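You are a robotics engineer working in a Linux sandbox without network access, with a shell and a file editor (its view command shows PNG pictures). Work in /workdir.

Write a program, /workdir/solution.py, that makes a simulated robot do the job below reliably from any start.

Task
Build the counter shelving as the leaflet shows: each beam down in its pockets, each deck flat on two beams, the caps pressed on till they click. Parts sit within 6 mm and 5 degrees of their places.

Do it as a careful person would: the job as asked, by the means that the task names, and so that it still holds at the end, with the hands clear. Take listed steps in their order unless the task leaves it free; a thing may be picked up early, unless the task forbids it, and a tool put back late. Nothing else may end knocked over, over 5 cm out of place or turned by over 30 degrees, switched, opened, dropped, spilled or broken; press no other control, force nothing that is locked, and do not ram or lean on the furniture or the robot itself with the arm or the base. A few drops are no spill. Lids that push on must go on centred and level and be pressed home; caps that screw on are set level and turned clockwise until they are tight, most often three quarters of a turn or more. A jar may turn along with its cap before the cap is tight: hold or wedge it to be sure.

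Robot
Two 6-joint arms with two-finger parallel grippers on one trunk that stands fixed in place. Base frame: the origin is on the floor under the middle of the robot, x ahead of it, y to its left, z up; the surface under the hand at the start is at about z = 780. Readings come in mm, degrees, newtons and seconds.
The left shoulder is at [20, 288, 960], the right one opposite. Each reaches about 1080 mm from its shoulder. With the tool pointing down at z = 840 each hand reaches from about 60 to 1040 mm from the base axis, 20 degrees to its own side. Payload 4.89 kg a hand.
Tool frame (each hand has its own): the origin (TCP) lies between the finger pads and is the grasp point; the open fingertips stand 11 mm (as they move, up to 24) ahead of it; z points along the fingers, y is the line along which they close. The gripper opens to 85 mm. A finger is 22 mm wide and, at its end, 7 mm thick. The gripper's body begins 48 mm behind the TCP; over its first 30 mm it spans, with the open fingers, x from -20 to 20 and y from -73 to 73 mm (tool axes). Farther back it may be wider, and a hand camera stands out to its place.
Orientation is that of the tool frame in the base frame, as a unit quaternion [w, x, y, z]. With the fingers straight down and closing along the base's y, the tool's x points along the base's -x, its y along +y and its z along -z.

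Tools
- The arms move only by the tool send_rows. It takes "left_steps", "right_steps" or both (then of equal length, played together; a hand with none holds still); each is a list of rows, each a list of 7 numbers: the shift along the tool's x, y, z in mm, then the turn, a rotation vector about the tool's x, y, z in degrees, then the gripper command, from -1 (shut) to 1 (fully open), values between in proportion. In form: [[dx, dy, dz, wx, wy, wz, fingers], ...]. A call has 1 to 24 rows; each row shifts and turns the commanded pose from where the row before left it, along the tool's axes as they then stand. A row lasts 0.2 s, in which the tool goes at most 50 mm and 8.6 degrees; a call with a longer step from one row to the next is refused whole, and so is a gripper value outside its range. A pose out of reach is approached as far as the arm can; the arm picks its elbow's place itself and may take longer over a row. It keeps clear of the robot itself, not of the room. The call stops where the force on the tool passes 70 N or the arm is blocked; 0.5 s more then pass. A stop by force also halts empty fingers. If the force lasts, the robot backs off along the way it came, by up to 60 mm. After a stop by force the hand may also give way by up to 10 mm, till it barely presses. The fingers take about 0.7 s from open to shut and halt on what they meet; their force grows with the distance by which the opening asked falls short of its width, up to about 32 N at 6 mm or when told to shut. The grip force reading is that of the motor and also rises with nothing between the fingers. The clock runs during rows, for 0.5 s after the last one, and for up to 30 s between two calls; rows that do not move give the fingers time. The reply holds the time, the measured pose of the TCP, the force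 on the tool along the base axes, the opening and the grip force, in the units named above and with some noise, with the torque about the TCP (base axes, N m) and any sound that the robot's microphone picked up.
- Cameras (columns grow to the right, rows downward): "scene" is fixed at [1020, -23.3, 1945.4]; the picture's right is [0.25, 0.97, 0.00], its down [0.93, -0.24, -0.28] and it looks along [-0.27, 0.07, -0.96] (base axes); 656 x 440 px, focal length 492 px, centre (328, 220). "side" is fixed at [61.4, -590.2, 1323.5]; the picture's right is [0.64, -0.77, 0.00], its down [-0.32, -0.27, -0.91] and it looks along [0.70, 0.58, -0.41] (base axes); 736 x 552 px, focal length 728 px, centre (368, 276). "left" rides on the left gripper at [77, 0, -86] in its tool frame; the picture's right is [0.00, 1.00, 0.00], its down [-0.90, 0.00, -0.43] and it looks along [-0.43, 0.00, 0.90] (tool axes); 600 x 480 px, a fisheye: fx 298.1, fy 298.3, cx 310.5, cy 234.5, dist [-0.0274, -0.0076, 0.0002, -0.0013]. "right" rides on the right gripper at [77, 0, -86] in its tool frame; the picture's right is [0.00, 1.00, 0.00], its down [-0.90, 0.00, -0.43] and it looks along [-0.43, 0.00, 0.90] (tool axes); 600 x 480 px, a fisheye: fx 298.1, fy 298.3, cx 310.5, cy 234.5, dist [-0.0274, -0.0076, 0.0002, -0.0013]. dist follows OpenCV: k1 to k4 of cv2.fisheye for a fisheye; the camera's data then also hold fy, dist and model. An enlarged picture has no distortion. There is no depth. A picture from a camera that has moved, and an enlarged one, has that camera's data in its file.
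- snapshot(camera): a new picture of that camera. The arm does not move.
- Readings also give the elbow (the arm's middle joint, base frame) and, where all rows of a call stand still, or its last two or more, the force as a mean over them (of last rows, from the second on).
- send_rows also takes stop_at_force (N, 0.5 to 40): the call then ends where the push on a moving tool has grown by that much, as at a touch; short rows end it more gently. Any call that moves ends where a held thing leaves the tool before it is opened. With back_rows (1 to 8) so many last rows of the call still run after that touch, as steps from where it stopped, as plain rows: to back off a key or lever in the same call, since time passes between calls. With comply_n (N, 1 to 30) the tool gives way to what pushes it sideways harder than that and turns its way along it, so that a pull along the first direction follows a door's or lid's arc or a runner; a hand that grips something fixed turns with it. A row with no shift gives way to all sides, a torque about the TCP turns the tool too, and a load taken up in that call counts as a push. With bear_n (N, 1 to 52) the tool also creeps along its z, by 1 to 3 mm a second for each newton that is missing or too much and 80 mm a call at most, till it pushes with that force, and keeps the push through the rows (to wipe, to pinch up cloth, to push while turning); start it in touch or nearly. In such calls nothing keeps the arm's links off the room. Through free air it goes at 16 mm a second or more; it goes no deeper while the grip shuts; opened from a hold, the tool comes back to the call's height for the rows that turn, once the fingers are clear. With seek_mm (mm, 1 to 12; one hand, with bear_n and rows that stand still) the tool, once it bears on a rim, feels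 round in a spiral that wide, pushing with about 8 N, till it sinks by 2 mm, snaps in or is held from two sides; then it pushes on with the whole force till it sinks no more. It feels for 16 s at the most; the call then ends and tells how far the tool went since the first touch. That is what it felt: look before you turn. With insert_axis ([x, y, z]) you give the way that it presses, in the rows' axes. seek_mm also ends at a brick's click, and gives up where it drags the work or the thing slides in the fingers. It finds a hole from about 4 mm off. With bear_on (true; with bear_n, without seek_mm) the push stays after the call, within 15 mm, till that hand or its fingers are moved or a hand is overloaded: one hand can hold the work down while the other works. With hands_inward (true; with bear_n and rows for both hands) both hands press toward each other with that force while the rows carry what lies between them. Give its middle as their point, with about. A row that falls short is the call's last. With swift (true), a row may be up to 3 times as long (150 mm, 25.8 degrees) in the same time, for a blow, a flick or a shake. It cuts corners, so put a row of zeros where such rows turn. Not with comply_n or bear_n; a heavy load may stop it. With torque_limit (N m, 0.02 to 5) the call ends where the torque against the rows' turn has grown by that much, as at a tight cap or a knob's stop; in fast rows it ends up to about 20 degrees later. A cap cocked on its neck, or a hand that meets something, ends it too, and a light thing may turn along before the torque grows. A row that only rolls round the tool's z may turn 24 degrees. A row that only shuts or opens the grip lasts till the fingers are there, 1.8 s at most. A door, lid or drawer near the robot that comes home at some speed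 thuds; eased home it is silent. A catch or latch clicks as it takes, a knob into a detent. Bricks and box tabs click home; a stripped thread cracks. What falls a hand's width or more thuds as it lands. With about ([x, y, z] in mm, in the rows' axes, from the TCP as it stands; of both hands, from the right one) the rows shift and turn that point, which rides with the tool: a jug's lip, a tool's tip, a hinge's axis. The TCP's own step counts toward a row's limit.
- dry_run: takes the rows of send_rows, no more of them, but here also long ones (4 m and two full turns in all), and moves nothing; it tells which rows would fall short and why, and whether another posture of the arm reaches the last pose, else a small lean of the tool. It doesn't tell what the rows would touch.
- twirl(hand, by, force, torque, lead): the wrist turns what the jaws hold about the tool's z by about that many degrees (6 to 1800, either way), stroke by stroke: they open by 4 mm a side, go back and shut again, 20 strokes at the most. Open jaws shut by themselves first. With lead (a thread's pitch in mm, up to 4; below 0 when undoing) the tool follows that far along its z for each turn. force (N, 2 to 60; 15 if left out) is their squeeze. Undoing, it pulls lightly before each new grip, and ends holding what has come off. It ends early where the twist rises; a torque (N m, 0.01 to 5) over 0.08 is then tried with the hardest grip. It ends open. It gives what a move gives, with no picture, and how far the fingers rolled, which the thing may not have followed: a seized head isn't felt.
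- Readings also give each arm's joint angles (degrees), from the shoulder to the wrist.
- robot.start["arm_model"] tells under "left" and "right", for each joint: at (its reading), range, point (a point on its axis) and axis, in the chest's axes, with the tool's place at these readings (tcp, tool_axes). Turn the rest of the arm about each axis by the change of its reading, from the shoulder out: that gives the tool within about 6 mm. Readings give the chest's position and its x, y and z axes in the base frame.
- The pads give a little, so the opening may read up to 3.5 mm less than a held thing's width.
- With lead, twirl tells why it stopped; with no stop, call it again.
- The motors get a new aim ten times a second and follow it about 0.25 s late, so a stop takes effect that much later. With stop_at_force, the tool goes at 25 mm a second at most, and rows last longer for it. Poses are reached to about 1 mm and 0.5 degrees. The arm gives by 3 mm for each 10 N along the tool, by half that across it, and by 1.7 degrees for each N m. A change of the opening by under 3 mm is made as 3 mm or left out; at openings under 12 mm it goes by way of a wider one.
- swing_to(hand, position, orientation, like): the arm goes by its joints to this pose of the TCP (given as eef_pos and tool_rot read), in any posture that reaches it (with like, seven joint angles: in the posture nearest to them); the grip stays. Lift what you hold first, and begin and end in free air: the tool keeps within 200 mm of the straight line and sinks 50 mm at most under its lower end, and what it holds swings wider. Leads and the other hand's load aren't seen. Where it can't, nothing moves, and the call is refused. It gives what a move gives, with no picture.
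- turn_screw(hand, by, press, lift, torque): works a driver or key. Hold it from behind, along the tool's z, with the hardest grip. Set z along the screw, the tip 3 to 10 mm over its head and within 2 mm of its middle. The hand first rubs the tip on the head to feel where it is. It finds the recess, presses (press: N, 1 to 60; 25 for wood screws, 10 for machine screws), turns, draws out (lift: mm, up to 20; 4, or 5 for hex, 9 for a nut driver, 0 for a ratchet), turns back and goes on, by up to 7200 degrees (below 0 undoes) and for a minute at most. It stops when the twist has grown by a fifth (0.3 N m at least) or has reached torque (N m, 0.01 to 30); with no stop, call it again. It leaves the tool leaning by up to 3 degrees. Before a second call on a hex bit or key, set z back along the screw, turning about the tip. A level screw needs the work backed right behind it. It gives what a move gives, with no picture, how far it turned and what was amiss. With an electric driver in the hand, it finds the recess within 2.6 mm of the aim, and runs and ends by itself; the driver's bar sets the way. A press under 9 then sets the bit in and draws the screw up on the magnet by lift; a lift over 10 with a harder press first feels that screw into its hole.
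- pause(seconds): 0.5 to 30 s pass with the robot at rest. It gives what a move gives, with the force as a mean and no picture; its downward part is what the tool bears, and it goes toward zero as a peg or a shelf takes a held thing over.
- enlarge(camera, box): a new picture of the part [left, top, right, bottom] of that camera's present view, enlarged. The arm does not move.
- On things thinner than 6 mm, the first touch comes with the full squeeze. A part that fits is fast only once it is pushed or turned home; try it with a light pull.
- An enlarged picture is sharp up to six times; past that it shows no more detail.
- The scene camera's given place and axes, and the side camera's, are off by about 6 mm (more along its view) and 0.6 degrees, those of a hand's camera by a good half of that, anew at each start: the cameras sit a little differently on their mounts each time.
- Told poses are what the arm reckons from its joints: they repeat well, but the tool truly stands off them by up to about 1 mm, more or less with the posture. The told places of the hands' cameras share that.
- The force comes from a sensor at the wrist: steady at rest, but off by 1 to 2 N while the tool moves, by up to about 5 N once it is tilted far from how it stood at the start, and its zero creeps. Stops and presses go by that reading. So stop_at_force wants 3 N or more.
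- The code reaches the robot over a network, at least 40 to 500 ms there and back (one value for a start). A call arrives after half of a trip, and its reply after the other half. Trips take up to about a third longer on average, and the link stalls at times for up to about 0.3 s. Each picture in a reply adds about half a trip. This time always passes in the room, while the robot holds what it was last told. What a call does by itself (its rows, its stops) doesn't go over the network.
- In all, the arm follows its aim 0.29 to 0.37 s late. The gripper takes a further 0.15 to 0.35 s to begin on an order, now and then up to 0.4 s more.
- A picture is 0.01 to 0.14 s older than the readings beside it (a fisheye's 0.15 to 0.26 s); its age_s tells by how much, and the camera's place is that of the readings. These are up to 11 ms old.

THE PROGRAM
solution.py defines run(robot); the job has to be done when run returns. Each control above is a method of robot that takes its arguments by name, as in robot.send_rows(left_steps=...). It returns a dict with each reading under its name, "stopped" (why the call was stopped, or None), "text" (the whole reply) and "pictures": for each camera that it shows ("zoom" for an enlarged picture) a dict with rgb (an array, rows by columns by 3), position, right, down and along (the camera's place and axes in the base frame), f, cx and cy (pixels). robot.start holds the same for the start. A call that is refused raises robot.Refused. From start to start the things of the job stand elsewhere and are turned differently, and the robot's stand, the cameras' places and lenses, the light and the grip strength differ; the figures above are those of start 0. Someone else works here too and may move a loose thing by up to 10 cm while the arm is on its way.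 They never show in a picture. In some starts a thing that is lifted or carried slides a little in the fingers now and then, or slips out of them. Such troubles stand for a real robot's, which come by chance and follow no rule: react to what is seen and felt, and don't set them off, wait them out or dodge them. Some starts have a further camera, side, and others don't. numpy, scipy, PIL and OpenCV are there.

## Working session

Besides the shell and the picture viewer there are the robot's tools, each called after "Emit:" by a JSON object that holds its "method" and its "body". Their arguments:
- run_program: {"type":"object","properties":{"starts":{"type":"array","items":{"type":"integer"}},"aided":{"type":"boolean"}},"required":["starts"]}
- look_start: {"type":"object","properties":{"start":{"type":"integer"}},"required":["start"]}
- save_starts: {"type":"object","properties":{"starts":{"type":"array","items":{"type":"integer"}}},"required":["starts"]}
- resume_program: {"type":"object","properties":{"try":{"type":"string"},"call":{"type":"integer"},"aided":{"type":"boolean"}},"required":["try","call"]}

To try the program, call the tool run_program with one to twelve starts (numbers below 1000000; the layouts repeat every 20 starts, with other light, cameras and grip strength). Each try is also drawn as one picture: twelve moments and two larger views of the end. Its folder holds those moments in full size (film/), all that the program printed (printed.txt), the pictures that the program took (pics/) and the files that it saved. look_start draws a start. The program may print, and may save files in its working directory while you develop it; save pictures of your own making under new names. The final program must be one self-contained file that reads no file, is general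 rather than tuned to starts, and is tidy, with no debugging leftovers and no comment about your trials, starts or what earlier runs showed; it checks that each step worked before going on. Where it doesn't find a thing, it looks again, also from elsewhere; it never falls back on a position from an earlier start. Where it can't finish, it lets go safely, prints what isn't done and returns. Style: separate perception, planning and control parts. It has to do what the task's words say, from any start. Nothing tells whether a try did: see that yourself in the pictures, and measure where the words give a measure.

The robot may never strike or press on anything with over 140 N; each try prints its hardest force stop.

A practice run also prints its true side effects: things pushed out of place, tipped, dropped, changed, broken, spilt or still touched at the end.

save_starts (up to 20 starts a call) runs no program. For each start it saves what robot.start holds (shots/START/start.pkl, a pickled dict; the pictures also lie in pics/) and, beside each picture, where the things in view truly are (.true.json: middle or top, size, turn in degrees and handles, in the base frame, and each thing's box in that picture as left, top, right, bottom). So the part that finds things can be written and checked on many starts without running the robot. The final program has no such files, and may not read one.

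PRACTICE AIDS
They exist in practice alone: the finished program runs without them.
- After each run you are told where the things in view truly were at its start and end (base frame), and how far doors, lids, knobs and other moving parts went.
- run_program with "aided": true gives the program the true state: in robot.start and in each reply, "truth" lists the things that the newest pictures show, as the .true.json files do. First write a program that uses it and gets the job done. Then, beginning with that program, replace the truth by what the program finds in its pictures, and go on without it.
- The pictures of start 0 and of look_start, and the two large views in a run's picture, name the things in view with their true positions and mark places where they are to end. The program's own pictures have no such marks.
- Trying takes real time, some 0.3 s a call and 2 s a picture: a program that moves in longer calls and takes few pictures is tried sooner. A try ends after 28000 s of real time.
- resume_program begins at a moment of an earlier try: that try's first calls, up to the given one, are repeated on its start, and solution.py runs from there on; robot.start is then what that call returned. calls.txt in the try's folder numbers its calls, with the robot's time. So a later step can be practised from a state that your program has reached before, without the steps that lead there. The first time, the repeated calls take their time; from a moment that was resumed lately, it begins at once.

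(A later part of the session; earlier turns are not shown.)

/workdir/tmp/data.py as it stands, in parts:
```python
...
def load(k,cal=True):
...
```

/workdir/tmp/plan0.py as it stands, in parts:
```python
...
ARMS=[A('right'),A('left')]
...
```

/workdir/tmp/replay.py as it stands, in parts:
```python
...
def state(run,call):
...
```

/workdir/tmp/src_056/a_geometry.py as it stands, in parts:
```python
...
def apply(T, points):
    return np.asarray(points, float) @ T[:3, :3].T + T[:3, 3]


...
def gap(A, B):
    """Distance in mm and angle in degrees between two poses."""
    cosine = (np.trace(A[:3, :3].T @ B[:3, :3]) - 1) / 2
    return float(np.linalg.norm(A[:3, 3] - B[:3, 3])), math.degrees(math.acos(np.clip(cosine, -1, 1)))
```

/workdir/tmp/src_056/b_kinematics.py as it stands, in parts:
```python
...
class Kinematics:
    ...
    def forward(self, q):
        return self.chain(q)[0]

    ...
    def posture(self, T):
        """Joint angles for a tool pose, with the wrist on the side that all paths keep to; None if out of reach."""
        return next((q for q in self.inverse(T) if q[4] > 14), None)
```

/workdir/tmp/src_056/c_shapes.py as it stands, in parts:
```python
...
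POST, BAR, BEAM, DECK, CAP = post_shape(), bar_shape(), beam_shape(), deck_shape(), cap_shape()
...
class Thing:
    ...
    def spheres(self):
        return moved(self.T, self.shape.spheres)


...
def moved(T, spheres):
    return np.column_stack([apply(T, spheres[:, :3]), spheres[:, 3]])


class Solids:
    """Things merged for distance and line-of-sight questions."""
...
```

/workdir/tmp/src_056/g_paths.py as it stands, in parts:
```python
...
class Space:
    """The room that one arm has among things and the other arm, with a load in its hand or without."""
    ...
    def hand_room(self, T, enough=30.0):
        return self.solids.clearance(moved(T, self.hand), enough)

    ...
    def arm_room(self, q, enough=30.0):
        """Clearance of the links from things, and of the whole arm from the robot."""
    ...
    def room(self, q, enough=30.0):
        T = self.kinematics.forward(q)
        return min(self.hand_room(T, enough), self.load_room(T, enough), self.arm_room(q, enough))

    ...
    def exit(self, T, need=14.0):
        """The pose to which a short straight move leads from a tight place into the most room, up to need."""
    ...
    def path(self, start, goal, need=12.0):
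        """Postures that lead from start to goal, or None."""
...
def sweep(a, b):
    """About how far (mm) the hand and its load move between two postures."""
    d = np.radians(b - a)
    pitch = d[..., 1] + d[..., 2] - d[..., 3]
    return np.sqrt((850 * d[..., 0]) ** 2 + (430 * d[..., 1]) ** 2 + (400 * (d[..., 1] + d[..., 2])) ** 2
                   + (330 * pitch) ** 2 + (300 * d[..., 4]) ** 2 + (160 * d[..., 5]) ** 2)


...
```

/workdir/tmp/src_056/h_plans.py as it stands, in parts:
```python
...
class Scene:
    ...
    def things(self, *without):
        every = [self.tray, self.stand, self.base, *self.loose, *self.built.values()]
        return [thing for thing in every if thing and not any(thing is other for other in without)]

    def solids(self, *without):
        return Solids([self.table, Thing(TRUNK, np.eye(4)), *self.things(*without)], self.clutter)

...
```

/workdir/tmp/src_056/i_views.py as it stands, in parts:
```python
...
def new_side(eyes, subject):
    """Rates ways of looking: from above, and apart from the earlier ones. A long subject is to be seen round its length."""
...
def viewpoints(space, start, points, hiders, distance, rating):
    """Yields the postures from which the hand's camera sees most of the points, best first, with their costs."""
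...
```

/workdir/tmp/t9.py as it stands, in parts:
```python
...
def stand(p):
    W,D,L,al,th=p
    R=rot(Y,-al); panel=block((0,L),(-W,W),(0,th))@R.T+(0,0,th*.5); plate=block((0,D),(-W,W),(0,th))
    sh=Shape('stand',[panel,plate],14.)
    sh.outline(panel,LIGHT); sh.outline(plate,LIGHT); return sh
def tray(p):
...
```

```bash
cd /workdir; cat src/k_arm.py; sed -n '90,160p' src/g_paths.py
```

```text
# ---------------------------------------------------------------- control: arms and cameras

class Trouble(Exception):
    """A step didn't go as planned."""


class Lost(Trouble):
    """A part has left the fingers of a hand."""

    def __init__(self, arm):
        super().__init__(f"a part has slipped out of the {arm.side} hand")
        self.place = arm.T[:3, 3]


class Arm:
    """Turns tool poses into rows, and keeps track of the commanded pose and of what the hand holds."""

    def __init__(self, rig, side):
        self.rig, self.side = rig, side
        self.kinematics = Kinematics(side, rig.robot.start)
        self.aim, self.opening, self.load = self.T, min(self.width, MAX_OPENING), None
        self.grip, self.trail = 0.0, []
        self.shoulder = self.kinematics.base * self.kinematics.flip
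        resting = pose((400, 450 if side == "left" else -450, TABLE_Z + 370), np.diag([-1.0, 1.0, -1.0]))
        self.resting = next(q for q in self.kinematics.inverse(resting) if q[4] > 0)

    def reading(self, name):
        return np.array(self.rig.reply[f"{self.side}_{name}"], float)

    @property
    def T(self):
        w, x, y, z = self.reading("tool_rot")
        return pose(self.reading("eef_pos"), Rotation.from_quat([x, y, z, w]).as_matrix())

    @property
    def q(self):
        return self.reading("joint angles")[[0, 1, 3, 4, 5, 6]]

    @property
    def force(self):
        return self.reading("ft_force")

    @property
    def width(self):
        return float(self.reading("grip_width"))

    @property
    def other(self):
        return self.rig.arms["left" if self.side == "right" else "right"]

    def held(self):
        return Thing(self.load.shape, self.T @ self.load.T)

    def hand(self, T=None):
        return Thing(hand_shape(max(round(self.width), 0)), self.T if T is None else T)

    def sees(self, point):
        """Whether the hand itself leaves its camera a clear line to a point."""
        return not Solids([self.hand()]).hide((self.T @ CAMERA_MOUNT)[:3, 3], point[None])[0]

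    def spheres(self, q):
        T, joints = self.kinematics.chain(q)
        limbs, wrist = link_spheres(joints)
        load = [moved(T, self.load.spheres()[::3])] if self.load else []
        return np.vstack([limbs + LIMB_BERTH, wrist, moved(T, hand_spheres(round(MAX_OPENING))[::4]), *load])

    def parked(self):
        return self.spheres(self.resting)

    @property
    def parked_other(self):
        """The other arm once it has made way. It stays over the bench while it holds something."""
        return self.other.spheres(self.other.q) if self.other.load else self.other.parked

    def space(self, solids):
        return Space(self.kinematics, solids, self.other.spheres(self.other.q), self.width, self.load)

    def back_off(self, solids):
        """Feels its way out of a tight place."""
        door = self.space(solids).exit(self.T)
        if gap(door, self.T)[0] > 1:
            self.reach(door, 5.0, stop_at_force=8)

    def go(self, q, solids):
        """Goes round the solids to a posture, the last stretch by feel if it is tight. Tells whether there was a way."""
        self.back_off(solids)
        space, goal = self.space(solids), self.kinematics.forward(q)
        door = space.exit(goal)
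        points = space.path(self.q, q if door is goal else space.posture(door))
        if points:
            self.follow(points)
            if door is not goal:
                self.creep(goal)
        return bool(points)

    def park(self, solids):
        if not self.load and sweep(self.q, self.resting) > 30 and not self.go(self.resting, solids):
            raise Trouble(f"the {self.side} arm has no way back")

    def send(self, poses, **options):
        """Goes through the poses, a row each. Returns why it was stopped, or None."""
        fingers = 2 * self.opening / MAX_OPENING - 1
        for first in range(0, len(poses), 24):
            chunk = [self.aim, *poses[first:first + 24]]
            steps = [inv(a) @ b for a, b in zip(chunk, chunk[1:])]
            rows = [[*np.round(s[:3, 3], 3).tolist(), *np.round(turn_of(s[:3, :3]), 4).tolist(), fingers] for s in steps]
            stopped = self.rig.call("send_rows", **{self.side + "_steps": rows}, **options)["stopped"]
            self.aim = self.T if stopped else chunk[-1]
            if "thud" in str(self.rig.reply.get("heard")):
                self.rig.stirred.append(chunk[len(chunk) // 2][:3, 3])
            if self.load and self.width < 0.5 * self.grip:
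                self.load = None
                raise Lost(self)
            if stopped:
                return stopped
        distance, angle = gap(self.T, self.aim)
        if distance > 3 + 0.7 * np.linalg.norm(self.force) or angle > 2 + 3 * np.linalg.norm(self.reading("wrist_torque")) \
                or not self.kinematics.inverse(self.aim):
            # Where the arm falls short of a pose, later rows count from where it got.
            self.aim = self.T
        return None

    def follow(self, points, speed=45.0, settle=2):
        """Moves through postures, easing in and out. speed is in mm per row."""
        fine = [self.kinematics.forward(a + (b - a) * t) for a, b in zip(points, points[1:])
                for t in np.linspace(0, 1, 2 + int(sweep(a, b) / 3))[1:]]
        steps = [gap(a, b) for a, b in zip([self.aim] + fine, fine)]
        rows = np.cumsum([max(d / speed, a / min(7.0, speed / 3)) for d, a in steps])
        marks = np.r_[0.5, np.linspace(0.5, rows[-1] - 0.4, 1 + math.ceil(max(rows[-1] - 0.9, 0)))[1:]]
        poses = [fine[min(i, len(fine) - 1)] for i in np.searchsorted(rows, marks)] + [fine[-1]] * (1 + settle)
        self.trail = []
        stopped = self.send(poses)
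        if stopped:
            self.rest()
            raise Trouble(f"the {self.side} arm was stopped: {stopped}")
        if gap(self.T, self.aim)[0] > 3:
            self.aim = self.T

    def straight(self, T, speed=20.0, settle=0, **options):
        """Moves the tool along a line. Returns why it was stopped, or None."""
        distance, angle = gap(self.aim, T)
        self.trail.append(self.aim)
        count = max(1, math.ceil(max(distance / speed, angle / min(7.0, speed / 2))))
        return self.send([blend(self.aim, T, (i + 1) / count) for i in range(count)] + [T] * settle, **options)

    def reach(self, T, speed=20.0, settle=2, **options):
        """As straight, but makes up for the offset between the commanded and the measured pose."""
        return self.straight(pose(T[:3, 3] + self.aim[:3, 3] - self.T[:3, 3], T[:3, :3] @ self.T[:3, :3].T @ self.aim[:3, :3]),
                             speed, settle, **options)

    def creep(self, T, force=6.0, speed=5.0):
        """Reaches a pose by feel, where nothing should be in the way."""
        if self.reach(T, speed, stop_at_force=force):
            self.rest()
            raise Trouble(f"the {self.side} hand met something")

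    def retrace(self, mark=0):
        """Goes back along its straight moves, to where it stood when it had made so many of them."""
        for T in self.trail[mark:][::-1]:
            if gap(self.aim, T)[0] > 3:
                self.straight(T, 5.0, stop_at_force=12)
        del self.trail[mark:]

    def rest(self, rows=3):
        self.send([self.aim] * rows)

    def set_opening(self, opening):
        self.opening = float(np.clip(opening, 0, MAX_OPENING))
        self.send([self.aim])


class Rig:
    """The robot's arms and cameras and its latest readings.

    It notes the places where parts may have been stirred unseen, and whether the fixtures may have been shaken."""

    def __init__(self, robot):
        self.robot, self.reply, self.sounds, self.stirred, self.shaken = robot, robot.start, [], [], False
        self.arms = {side: Arm(self, side) for side in ("right", "left")}
        self.cameras = {name: Camera(p) for name, p in robot.start["pictures"].items()}

    def call(self, control, **arguments):
        try:
            self.reply = getattr(self.robot, control)(**arguments)
        except self.robot.Refused as refusal:
            raise Trouble(f"{control} was refused: {refusal}") from refusal
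        if self.reply.get("heard"):
            self.sounds.append(str(self.reply["heard"]))
        return self.reply

    @property
    def time(self):
        return self.reply["time_s"]

    def loads(self):
        return [arm.held() for arm in self.arms.values() if arm.load]

    def picture(self, name, crop):
        zoom = self.robot.enlarge(camera=name, box=crop)["pictures"]["zoom"]
        return View(zoom, self.cameras[name], [arm.hand() for arm in self.arms.values()] + self.loads(), self.arms[name].width)

    def picture_of(self, arm, points):
        """An enlarged picture of those points that a hand's camera has in view, or None."""
        camera = self.cameras[arm.side]
        crop = camera.crop(apply(inv(arm.T @ CAMERA_MOUNT @ camera.correction), points))
        return crop and self.picture(arm.side, crop)
        if self.free(start, goal, need):
            return [start, goal]
        for height in (60, 130, 220):
            points = [start, self.raised(start, height), self.raised(goal, height), goal]
            if all(self.free(a, b, need) for a, b in zip(points, points[1:])):
                return self.shortened(points, need)
        points = self.explore(start, goal, need)
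        return points and self.shortened(points, need)

    def raised(self, q, height):
        T = self.kinematics.forward(q)
        inward = unit((self.kinematics.base * self.kinematics.flip - T[:3, 3]) * (1, 1, 0))
        options = (self.posture(shifted(T, height * Z + back * inward)) for back in (0, 40, 100, 180))
        return next((p for p in options if p is not None and p[2] > 20), q)

    def explore(self, start, goal, need, rounds=700):
        """Grows a tree from each end until they meet."""
        trees, rng = [([start], [-1]), ([goal], [-1])], np.random.default_rng(0)
        low = np.maximum(np.minimum(start, goal) - (30, 35, 35, 50, 45, 60), self.kinematics.LOW)
        high = np.minimum(np.maximum(start, goal) + (30, 15, 45, 50, 45, 60), self.kinematics.HIGH)
        low[4] = max(low[4], 16)

        def grow(tree, target, reach):
            nodes, parents = tree
            nearest = int(np.argmin(sweep(np.array(nodes), target)))
            q = nodes[nearest] + (target - nodes[nearest]) * min(1, reach / max(sweep(nodes[nearest], target), 1e-6))
            if self.room(q) < need or not self.free(nodes[nearest], q, need):
                return False
            nodes.append(q)
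            parents.append(nearest)
            return True

        def branch(tree):
            chain, i = [], len(tree[0]) - 1
            while i >= 0:
                chain.append(tree[0][i])
                i = tree[1][i]
            return chain

        for turn in range(rounds):
            one, other = trees[turn % 2], trees[1 - turn % 2]
            if grow(one, rng.uniform(low, high), rng.choice((40, 150))) and grow(other, one[0][-1], 1e6):
                return branch(trees[0])[::-1] + branch(trees[1])[1:]
        return None

    def shortened(self, points, need):
        for _ in range(2):
            points = [p for a, b in zip(points, points[1:]) for p in (a, (a + b) / 2)] + points[-1:]
            kept, i = [points[0]], 0
            while i < len(points) - 1:
                i = next(j for j in range(len(points) - 1, i, -1) if j == i + 1 or self.free(points[i], points[j], need))
                kept.append(points[i])
            points = kept[::-1]
        return points


def sweep(a, b):
    """About how far (mm) the hand and its load move between two postures."""
    d = np.radians(b - a)
    pitch = d[..., 1] + d[..., 2] - d[..., 3]
    return np.sqrt((850 * d[..., 0]) ** 2 + (430 * d[..., 1]) ** 2 + (400 * (d[..., 1] + d[..., 2])) ** 2
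                   + (330 * pitch) ** 2 + (300 * d[..., 4]) ** 2 + (160 * d[..., 5]) ** 2)


def sphere_gap(a, b):
    return float((spatial.distance.cdist(a[:, :3], b[:, :3]) - a[:, 3:] - b[:, 3]).min())
```

```bash
cd /workdir; export OMP_NUM_THREADS=1; sed -n '222,228p' runs/056_start239/calls.txt | cut -c1-400; ls runs/056_start239/film; python3 - <<'E'
import cv2,glob,numpy as np
fs=sorted(glob.glob('/workdir/runs/056_start239/film/*.png'))
ims=[cv2.imread(f) for f in fs[7:11]]
print([i.shape for i in ims])
cv2.imwrite('/workdir/tmp/o.png',np.vstack([np.hstack(ims[:2]),np.hstack(ims[2:])]))
E
```

```text
222 554.3 s send_rows
223 554.4 s enlarge
224 576.1 s send_rows
225 577.4 s send_rows
226 585.4 s send_rows
227 586.7 s send_rows
228 595.0 s send_rows
00_0s.png
01_24s.png
02_90s.png
03_116s.png
04_149s.png
05_192s.png
06_278s.png
07_357s.png
08_449s.png
09_576s.png
10_816s.png
11_947s.png
[(400, 640, 3), (400, 640, 3), (400, 640, 3), (400, 640, 3)]
```

View /workdir/tmp/o.png

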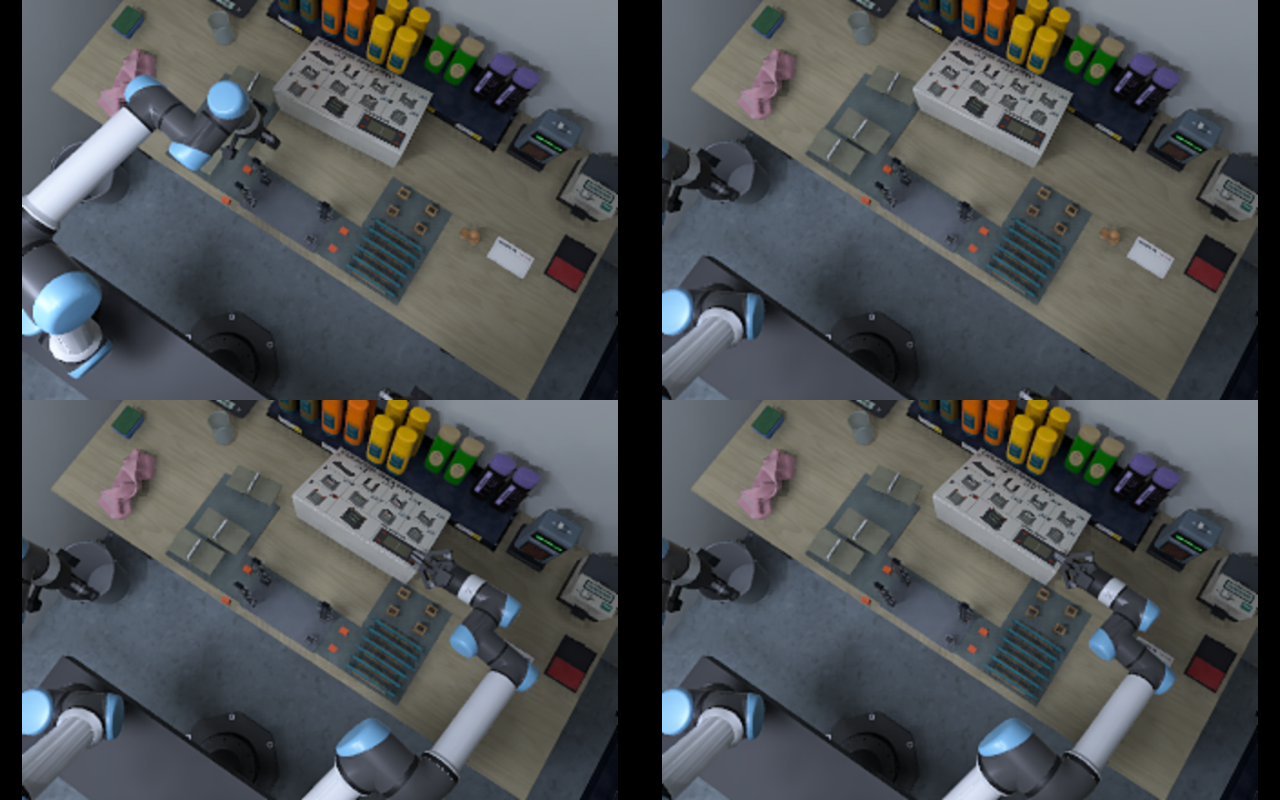

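```bash
cd /workdir; cat src/i_views.py; cat src/b_kinematics.py; sed -n '/^def hand_boxes\|^def hand_shape\|^def hand_spheres\|^CAMERA_MOUNT/,/^$/p' src/c_shapes.py; grep -n "hand" src/c_shapes.py | head -20
```

```text
# ---------------------------------------------------------------- planning: viewpoints

# For the left hand, mirrored for the right: the eye, the place on the bench that it looks at, and its roll.
OVERVIEW = [((640, -40, 1180), (790, 240), 45), ((660, 110, 1170), (790, 100), 0), ((690, 420, 1170), (820, 380), -5),
            ((760, 660, 1140), (830, 350), -60), ((870, 540, 1150), (990, 210), -65), ((780, 280, 1200), (970, 260), 0),
            ((760, 440, 1190), (900, 650), 50), ((680, 630, 1170), (830, 670), 0)]
OVERVIEW_CROP, BENCH_MIDDLE = [130, 5, 490, 355], 75.0
WATCHED = {POST: [(s * 11, t * 8, z) for s in (-1, 1) for t in (-1, 1) for z in (-128, -60, 0)],
           BEAM: [(x, 0, z) for x in both(40, 75, 92) for z in (-11, 11)],
           DECK: [(x, y, 4) for x in both(0, 80) for y in both(44)], CAP: padded((0, 0, -4), 12)}
VIEW_DISTANCE = {"post": 230.0, "beam": 200.0, "deck": 210.0, "cap": 170.0}


def camera_aim(eye, target, right):
    """The tool pose that puts the hand's camera at eye, with the target clear of the fingers and the picture's right as given."""
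    z = unit(np.subtract(target, eye))
    y = unit(np.cross(z, right))
    return pose(eye, np.column_stack([np.cross(y, z), y, z]) @ rot(X, -13)) @ inv(CAMERA_MOUNT)


def overview_postures(space, side):
    s = 1 if side == "left" else -1
    for (x, y, z), (target_x, target_y), roll in OVERVIEW:
        T = camera_aim((x, BENCH_MIDDLE + s * y, z), (target_x, BENCH_MIDDLE + s * target_y, TABLE_Z + 10), rot(Z, s * roll) @ Y)
        postures = (space.posture(shifted(T, back * unit((-1, 0.3 * s, 0)))) for back in (0, 30, 60, 100))
        yield from itertools.islice((q for q in postures if q is not None and q[2] > 20 and space.room(q) > 8), 1)


def new_side(eyes, subject):
    """Rates ways of looking: from above, and apart from the earlier ones. A long subject is to be seen round its length."""
    length = subject.T[:3, :3] @ LENGTHS.get(subject.shape, 0 * Z) if subject else 0 * Z
    across = np.eye(3) - 0.8 * np.outer(length, length)

    def rating(way, target):
        if any(angle_between(way, eye - target) < 6 for eye in eyes):
            return math.inf
        likeness = sum(max(32 - angle_between(across @ way, across @ (eye - target)), 0) for eye in eyes)
        return 0.3 * max(angle_between(way, Z) - 30, 0) + 1.2 * likeness
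    return rating


def along_level(axis):
    """Rates ways of looking: along a level axis from either end, and from a little above."""
    return lambda way, target: 0.4 * min(angle_between(way, sign * axis + 0.45 * Z) for sign in (1, -1))


def viewpoints(space, start, points, hiders, distance, rating):
    """Yields the postures from which the hand's camera sees most of the points, best first, with their costs."""
    target, options = points.mean(0), []
    for height, far in itertools.product((82, 65, 48, 32, 20, 12, 7), (0, 70, 150)):
        for way in (rot(Z, bearing) @ rot(Y, -height) @ X for bearing in range(0, 360, 30 if height > 25 else 10)):
            eye = target + (distance + far) * way
            seen = 1 - hiders.hide(eye, points).mean()
            cost = 100 * (1 - seen) + 0.12 * far + rating(way, target)
            if seen > 0.1 and cost < math.inf:
                options.append((cost, tuple(eye), ()))
    heapq.heapify(options)
    while options:
        cost, eye, q = heapq.heappop(options)
        if q and space.room(np.array(q)) > 14:
            yield cost, np.array(q)
        for roll in () if q else range(0, 360, 30):
            q = space.posture(camera_aim(eye, target, rot(unit(target - eye), roll) @ np.cross(target - eye, Z)))
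            if q is not None:
                heapq.heappush(options, (cost + 0.02 * sweep(start, q) + comfort_cost(q, space.kinematics), eye, tuple(q)))


def hidden_places(scene, views):
    """Spots on the bench, in the lee of the stand or the shelving, that fewer than two of the views show."""
    middle = scene.tray.at[1]
    spots = sheet((scene.tray.at[0] + BENCH_EDGE, FARTHEST - 40), (middle - 700, middle + 700), 35) + (TABLE_Z + 16) * Z
    hiders = Solids(list(filter(None, [scene.stand, *scene.shelving()])))
    spots = spots[hiders.gaps(np.column_stack([spots, np.zeros(len(spots))])) > 6]
    shown = sum((view.contains(view.project(spots)[0]) & ~hiders.hide(view.eye, spots) for view in views), np.zeros(len(spots)))
    return spots[shown < 2]


# ---------------------------------------------------------------- arm kinematics

class Kinematics:
    """Closed-form model of one arm. The left arm is the right one's mirror image."""

    UPPER, FORE, OFFSET, WRIST, HAND = 425.0, 392.0, 134.0, 100.0, 242.0
    LOW = np.array([-168.0, -93.0, 6.0, -63.0, -167.0, -172.0])
    HIGH = np.array([168.0, 110.0, 161.0, 270.0, 167.0, 172.0])

    def __init__(self, side, start):
        self.flip = np.array([1.0, 1.0 if side == "right" else -1.0, 1.0])
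        self.base = (np.array(start["arm_model"][side]["point"][0]) + start["chest position"]) * self.flip

    def chain(self, q):
        """Tool pose, and the joint points with the directions n (pitch axes) and k (wrist link)."""
        a, b, c, d, e, f = np.radians(q)
        u, n = np.array([math.cos(a), math.sin(a), 0.0]), np.array([-math.sin(a), math.cos(a), 0.0])
        t = b + c - d + math.pi / 2
        elbow = self.base + self.UPPER * (math.sin(b) * u + math.cos(b) * Z)
        wrist = elbow + self.FORE * (math.sin(b + c) * u + math.cos(b + c) * Z)
        k = math.sin(t) * u + math.cos(t) * Z
        across = math.cos(t) * u - math.sin(t) * Z
        flange = wrist + self.OFFSET * n + self.WRIST * k
        z = math.cos(e) * n + math.sin(e) * across
        side = math.cos(e) * across - math.sin(e) * n
        x, y = -math.cos(f) * k - math.sin(f) * side, math.sin(f) * k - math.cos(f) * side
        m = self.flip
        T = pose((flange + self.HAND * z) * m, np.column_stack([x * m, y * m * m[1], z * m]))
        return T, [v * m for v in (self.base, elbow, wrist, flange, n, k)]

    def forward(self, q):
        return self.chain(q)[0]

    def inverse(self, T):
        """The joint angles (up to two wrist postures) that reach a tool pose."""
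        m = self.flip
        p, x, z = T[:3, 3] * m, T[:3, 0] * m, T[:3, 2] * m
        dx, dy, dz = p - self.HAND * z - self.base
        if dx * dx + dy * dy < (self.OFFSET + 20) ** 2:
            return []
        r = math.sqrt(dx * dx + dy * dy - self.OFFSET ** 2)
        a = math.atan2(dy, dx) - math.atan2(self.OFFSET, r)
        u, n = np.array([math.cos(a), math.sin(a), 0.0]), np.array([-math.sin(a), math.cos(a), 0.0])
        found = []
        for sign in (1.0, -1.0):
            e = sign * math.acos(np.clip(z @ n, -1, 1))
            t = math.atan2(-z[2] * sign, (z @ u) * sign)
            ru, rz = r - self.WRIST * math.sin(t), dz - self.WRIST * math.cos(t)
            cosine = (ru * ru + rz * rz - self.UPPER ** 2 - self.FORE ** 2) / (2 * self.UPPER * self.FORE)
            if abs(cosine) > 1:
                continue
            c = math.acos(cosine)
            b = math.atan2(ru, rz) - math.atan2(self.FORE * math.sin(c), self.UPPER + self.FORE * cosine)
            k = math.sin(t) * u + math.cos(t) * Z
            side = math.cos(e) * (math.cos(t) * u - math.sin(t) * Z) - math.sin(e) * n
            q = np.degrees([a, b, c, b + c + math.pi / 2 - t, e, math.atan2(-x @ side, -x @ k)])
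            q[3] = (q[3] + 76.5) % 360 - 76.5
            if np.all(q >= self.LOW) and np.all(q <= self.HIGH):
                found.append(q)
        return found

    def posture(self, T):
        """Joint angles for a tool pose, with the wrist on the side that all paths keep to; None if out of reach."""
        return next((q for q in self.inverse(T) if q[4] > 14), None)
CAMERA_MOUNT = pose((77, 0, -86), np.column_stack([Y, (-0.9027, 0, -0.4303), (-0.4303, 0, 0.9027)]))

def hand_spheres(opening):
    body = [[0, 0, z, 39.0] for z in np.linspace(-125, -262, 8)] + [[0, 0, -108, 30.0]]
    return np.vstack([fill(c, r) for c, r in hand_blocks(opening)] + [body])

def hand_shape(opening):
    """The gripper as something that hides things in pictures."""
    links = [block((-20, 20), (s * 6, s * (opening / 2 + 10)), (-50, fingertip(opening) - 38)) for s in (-1, 1)]
    return Shape("hand", [c for c, _ in hand_blocks(opening)] + links + [box(39, 39, (-300, -100))])

147:    plate, handle, cleats = box(84, 44, (0, 4)), box(2.5, 38, (4, 30)), box(70, 35, (-DECK_CLEAT, 0))
148:    shape = Shape("deck", [plate, handle, cleats], 7.0)
153:    shape.spheres = np.vstack([fill(box(84, 44, (-2, 6)), 4), fill(handle, 2.5)])
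231:def hand_blocks(opening):
248:def hand_spheres(opening):
250:    return np.vstack([fill(c, r) for c, r in hand_blocks(opening)] + [body])
254:def hand_shape(opening):
257:    return Shape("hand", [c for c, _ in hand_blocks(opening)] + links + [box(39, 39, (-300, -100))])
261:    """The edges of the wide open pads that the hand's own camera sees."""
```

```bash
cd /workdir/tmp; export OMP_NUM_THREADS=1; sed -n '231,247p' ../src/c_shapes.py; cat > u11.py <<'E'
from replay import *
run='056_start239'
sc,cams=state(run,223)
print('stand',vec(sc.stand.T),'tray',vec(sc.tray.T),[vec(p.T) for p in sc.loose if p.shape is POST])
for n in range(77,84):
    name,opening,Ts,ws,*more=pickle.load(open(f'/workdir/runs/{run}/v{n:03d}.pkl','rb'))
    print(n,name,ws,vec(Ts[0]),Ts[0][:3,2],ARMS[0].kinematics.posture(Ts[0]))
T0=Ts[0]; arm=ARMS[0]; q0=arm.kinematics.posture(T0)
part=[p for p in sc.loose if p.shape is POST][0]
points=apply(part.T,POST.spheres[::1+len(POST.spheres)//24,:3])
space=Space(arm.kinematics,sc.solids(),arm.parked_other,0)
found=list(itertools.islice(viewpoints(space,q0,points,Solids(sc.things(part)),230.,new_side([],part)),3))
for cost,q in found:
    T=arm.kinematics.forward(q); print('view',cost,q,vec(T),space.room(q),space.hand_room(T),space.arm_room(q))
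q=found[0][1]; goal=arm.kinematics.forward(q); door=space.exit(goal)
print('exit start',gap(space.exit(T0),T0),'door',door is goal)
pts=space.path(q0,q); print(pts)
fine=[a+(b-a)*t for a,b in zip(pts,pts[1:]) for t in np.linspace(0,1,2+int(sweep(a,b)/25))]
for q in fine:
    T=arm.kinematics.forward(q); print(q,T[:3,3],round(space.hand_room(T,60),1),round(space.arm_room(q,60),1),moved(T,space.hand)[:,2].min().round())
E
python3 u11.py
```

```text
def hand_blocks(opening):
    """The gripper's pieces, each with the radius of the spheres that fill it."""
    half, tip = opening / 2, fingertip(opening)
    elbow, elbow_z = 61 + 12 * math.sin(opening / MAX_OPENING * math.pi / 2), -61 - 0.3 * opening
    pieces = [(box(20, 42, (-100, -47)), 14), (block((-55, -30), (-17, 17), (-119, -81)), 12),
              (block((64, 97), (-15, 15), (-115, -82)), 14), (block((37, 68), (-6, 6), (-124, -102)), 6)]
    for s in (-1, 1):
        middle = (half + 29 + elbow) / 2
        pieces += [(block((-11, 11), (s * half, s * (half + 6.6)), (tip - 37.5, tip)), 3.3),
                   (block((-7.5, 7.5), (s * (half + 5), s * (half + 12.5)), (tip - 40, tip - 6)), 3.8),
                   (block((-19, 19), (s * (half + 1), s * (half + 30)), (tip - 54, tip - 38)), 8),
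                   (block((-15, 15), (s * (middle - 18), s * (middle + 4)), (elbow_z + 6, tip - 50)), 9),
                   (block((-15, 15), (s * 40, s * elbow), (elbow_z - 12, elbow_z + 12)), 10)]
    return pieces


@functools.lru_cache(None)
stand [928.87  52.49 973.45  -3.66  85.47   3.75] tray [656.67  48.78 787.38  -0.     0.    -0.03] [array([ 981.17,  -84.68,  785.6 ,    2.7 , -126.42, -125.79])]
77 right [34.0, 85.2] [ 948.7  -226.4   927.2  -104.32   65.34   29.76] [ 0.1   0.85 -0.51] [  -9.81   61.86   43.2   100.31   30.68 -128.39]
78 right [0.0, 85.2] [ 997.3  -107.1   826.7    15.08  154.97   80.29] [ 0.15  0.8  -0.58] [ -0.97  80.35  22.65 116.58  36.42  17.02]
79 right [0.0, 85.2] [ 946.9  -234.5   857.3   -92.69   59.33   35.68] [ 0.11  0.95 -0.3 ] [ -11.88   68.73   44.72   96.67   18.08 -138.84]
80 right [0.0, 85.2] [ 946.4  -213.4   898.9  -104.46   65.06   29.91] [ 0.1   0.86 -0.51] [  -8.97   63.23   45.06  104.51   30.59 -127.3 ]
81 right [0.0, 85.2] [ 954.4  -314.3   933.8  -104.39   65.01   29.74] [ 0.1   0.86 -0.51] [ -15.46   63.87   35.82   85.49   31.53 -139.6 ]
82 right [0.0, 85.2] [ 948.3  -231.7  1012.3   -44.21  151.7    37.47] [ 0.16  0.5  -0.85] [ -4.57  55.58  33.86  97.44  59.04 -34.85]
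83 right [0.0, 85.2] [ 916.9  -116.1  1037.   -167.88   46.19  -21.25] [ 0.25  0.01 -0.97] [  11.64   56.59   25.75   96.83   92.2  -137.87]
view 33.39405630957928 [  -8.97   68.69   43.99  107.36   22.82 -127.8 ] [ 953.77 -199.56  860.42  -97.47   61.75   33.21] 17.367368566378474 17.367368566378474 30.0
view 41.799012344833685 [ -13.45   67.55   41.32   93.26   23.64 -138.99] [ 953.76 -268.03  874.97  -97.47   61.75   33.21] 30.0 30.0 30.0
view 43.408062684579335 [ -14.38   70.29   39.32   86.47   19.36 -145.78] [ 953.76 -275.12  858.52  -93.13   59.46   35.4 ] 18.60709263103495 18.60709263103495 30.0
exit start (0.0, 0.0) door True
[array([  11.64,   56.59,   25.75,   96.83,   92.2 , -137.87]), array([  -8.97,   59.37,   29.66,   83.69,   22.82, -127.8 ]), array([  -8.97,   68.69,   43.99,  107.36,   22.82, -127.8 ])]
[  11.64   56.59   25.75   96.83   92.2  -137.87] [ 916.9 -116.1 1037. ] 43.2 60 1015.0
[  10.61   56.73   25.94   96.17   88.73 -137.37] [ 916.83 -117.67 1031.07] 37.3 60 1009.0
[   9.58   56.87   26.14   95.52   85.26 -136.87] [ 916.73 -119.2  1026.07] 32.5 60 1004.0
[   8.55   57.01   26.34   94.86   81.79 -136.36] [ 916.65 -120.74 1022.  ] 28.8 60 1001.0
[   7.52   57.15   26.53   94.2    78.32 -135.86] [ 916.66 -122.34 1018.86] 26.1 60 998.0
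[   6.49   57.29   26.73   93.55   74.86 -135.35] [ 916.79 -124.03 1016.66] 24.3 60 995.0
[   5.46   57.43   26.92   92.89   71.39 -134.85] [ 917.09 -125.87 1015.39] 23.3 60 994.0
[   4.43   57.56   27.12   92.23   67.92 -134.35] [ 917.61 -127.91 1015.03] 23.1 60 993.0
[   3.4    57.7    27.31   91.58   64.45 -133.84] [ 918.38 -130.22 1015.57] 23.5 60 994.0
[   2.37   57.84   27.51   90.92   60.98 -133.34] [ 919.44 -132.84 1016.99] 24.5 60 995.0
[   1.34   57.98   27.7    90.26   57.51 -132.83] [ 920.8  -135.83 1019.26] 26.4 60 998.0
[   0.31   58.12   27.9    89.6    54.04 -132.33] [ 922.51 -139.27 1022.36] 28.6 60 1001.0
[  -0.72   58.26   28.09   88.95   50.57 -131.83] [ 924.56 -143.19 1026.25] 31.6 60 1005.0
[  -1.75   58.4    28.29   88.29   47.1  -131.32] [ 926.98 -147.68 1030.88] 35.5 60 1010.0
[  -2.78   58.53   28.48   87.63   43.63 -130.82] [ 929.77 -152.78 1036.23] 40.3 60 1016.0
[  -3.81   58.67   28.68   86.98   40.17 -130.32] [ 932.93 -158.56 1042.24] 46.2 60 1023.0
[  -4.85   58.81   28.88   86.32   36.7  -129.81] [ 936.44 -165.08 1048.86] 53.0 60 1030.0
[  -5.88   58.95   29.07   85.66   33.23 -129.31] [ 940.31 -172.38 1056.05] 60 60 1038.0
[  -6.91   59.09   29.27   85.01   29.76 -128.8 ] [ 944.5  -180.53 1063.74] 60 60 1046.0
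[  -7.94   59.23   29.46   84.35   26.29 -128.3 ] [ 949.   -189.58 1071.88] 60 60 1052.0
[  -8.97   59.37   29.66   83.69   22.82 -127.8 ] [ 953.77 -199.56 1080.42] 60 60 1052.0
[  -8.97   59.37   29.66   83.69   22.82 -127.8 ] [ 953.77 -199.56 1080.42] 60 60 1052.0
[  -8.97   60.53   31.45   86.65   22.82 -127.8 ] [ 957.87 -200.21 1052.7 ] 60 60 1024.0
[  -8.97   61.7    33.24   89.61   22.82 -127.8 ] [ 960.79 -200.67 1024.93] 44.0 60 997.0
[  -8.97   62.86   35.03   92.57   22.82 -127.8 ] [ 962.53 -200.94  997.16] 27.7 60 969.0
[  -8.97   64.03   36.82   95.53   22.82 -127.8 ] [ 963.09 -201.03  969.46] 19.9 60 941.0
[  -8.97   65.2    38.62   98.48   22.82 -127.8 ] [ 962.49 -200.94  941.88] 20.2 60 914.0
[  -8.97   66.36   40.41  101.44   22.82 -127.8 ] [ 960.72 -200.66  914.48] 19.4 60 886.0
[  -8.97   67.53   42.2   104.4    22.82 -127.8 ] [ 957.81 -200.2   887.3 ] 18.4 60 859.0
[  -8.97   68.69   43.99  107.36   22.82 -127.8 ] [ 953.77 -199.56  860.42] 17.4 45.7 832.0
```

```bash
cd /workdir; ls; wc -l src/*.py
```

```text
__pycache__
pics
runs
shots
solution.py
src
start0
tmp
    73 src/a_geometry.py
    66 src/b_kinematics.py
   358 src/c_shapes.py
   114 src/d_camera.py
   186 src/e_fit.py
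   411 src/f_find.py
   155 src/g_paths.py
   435 src/h_plans.py
   306 src/h_shifts.py
    77 src/i_views.py
   209 src/k_arm.py
   300 src/m_watch.py
   310 src/n_handle.py
   181 src/p_job.py
  3181 total
```

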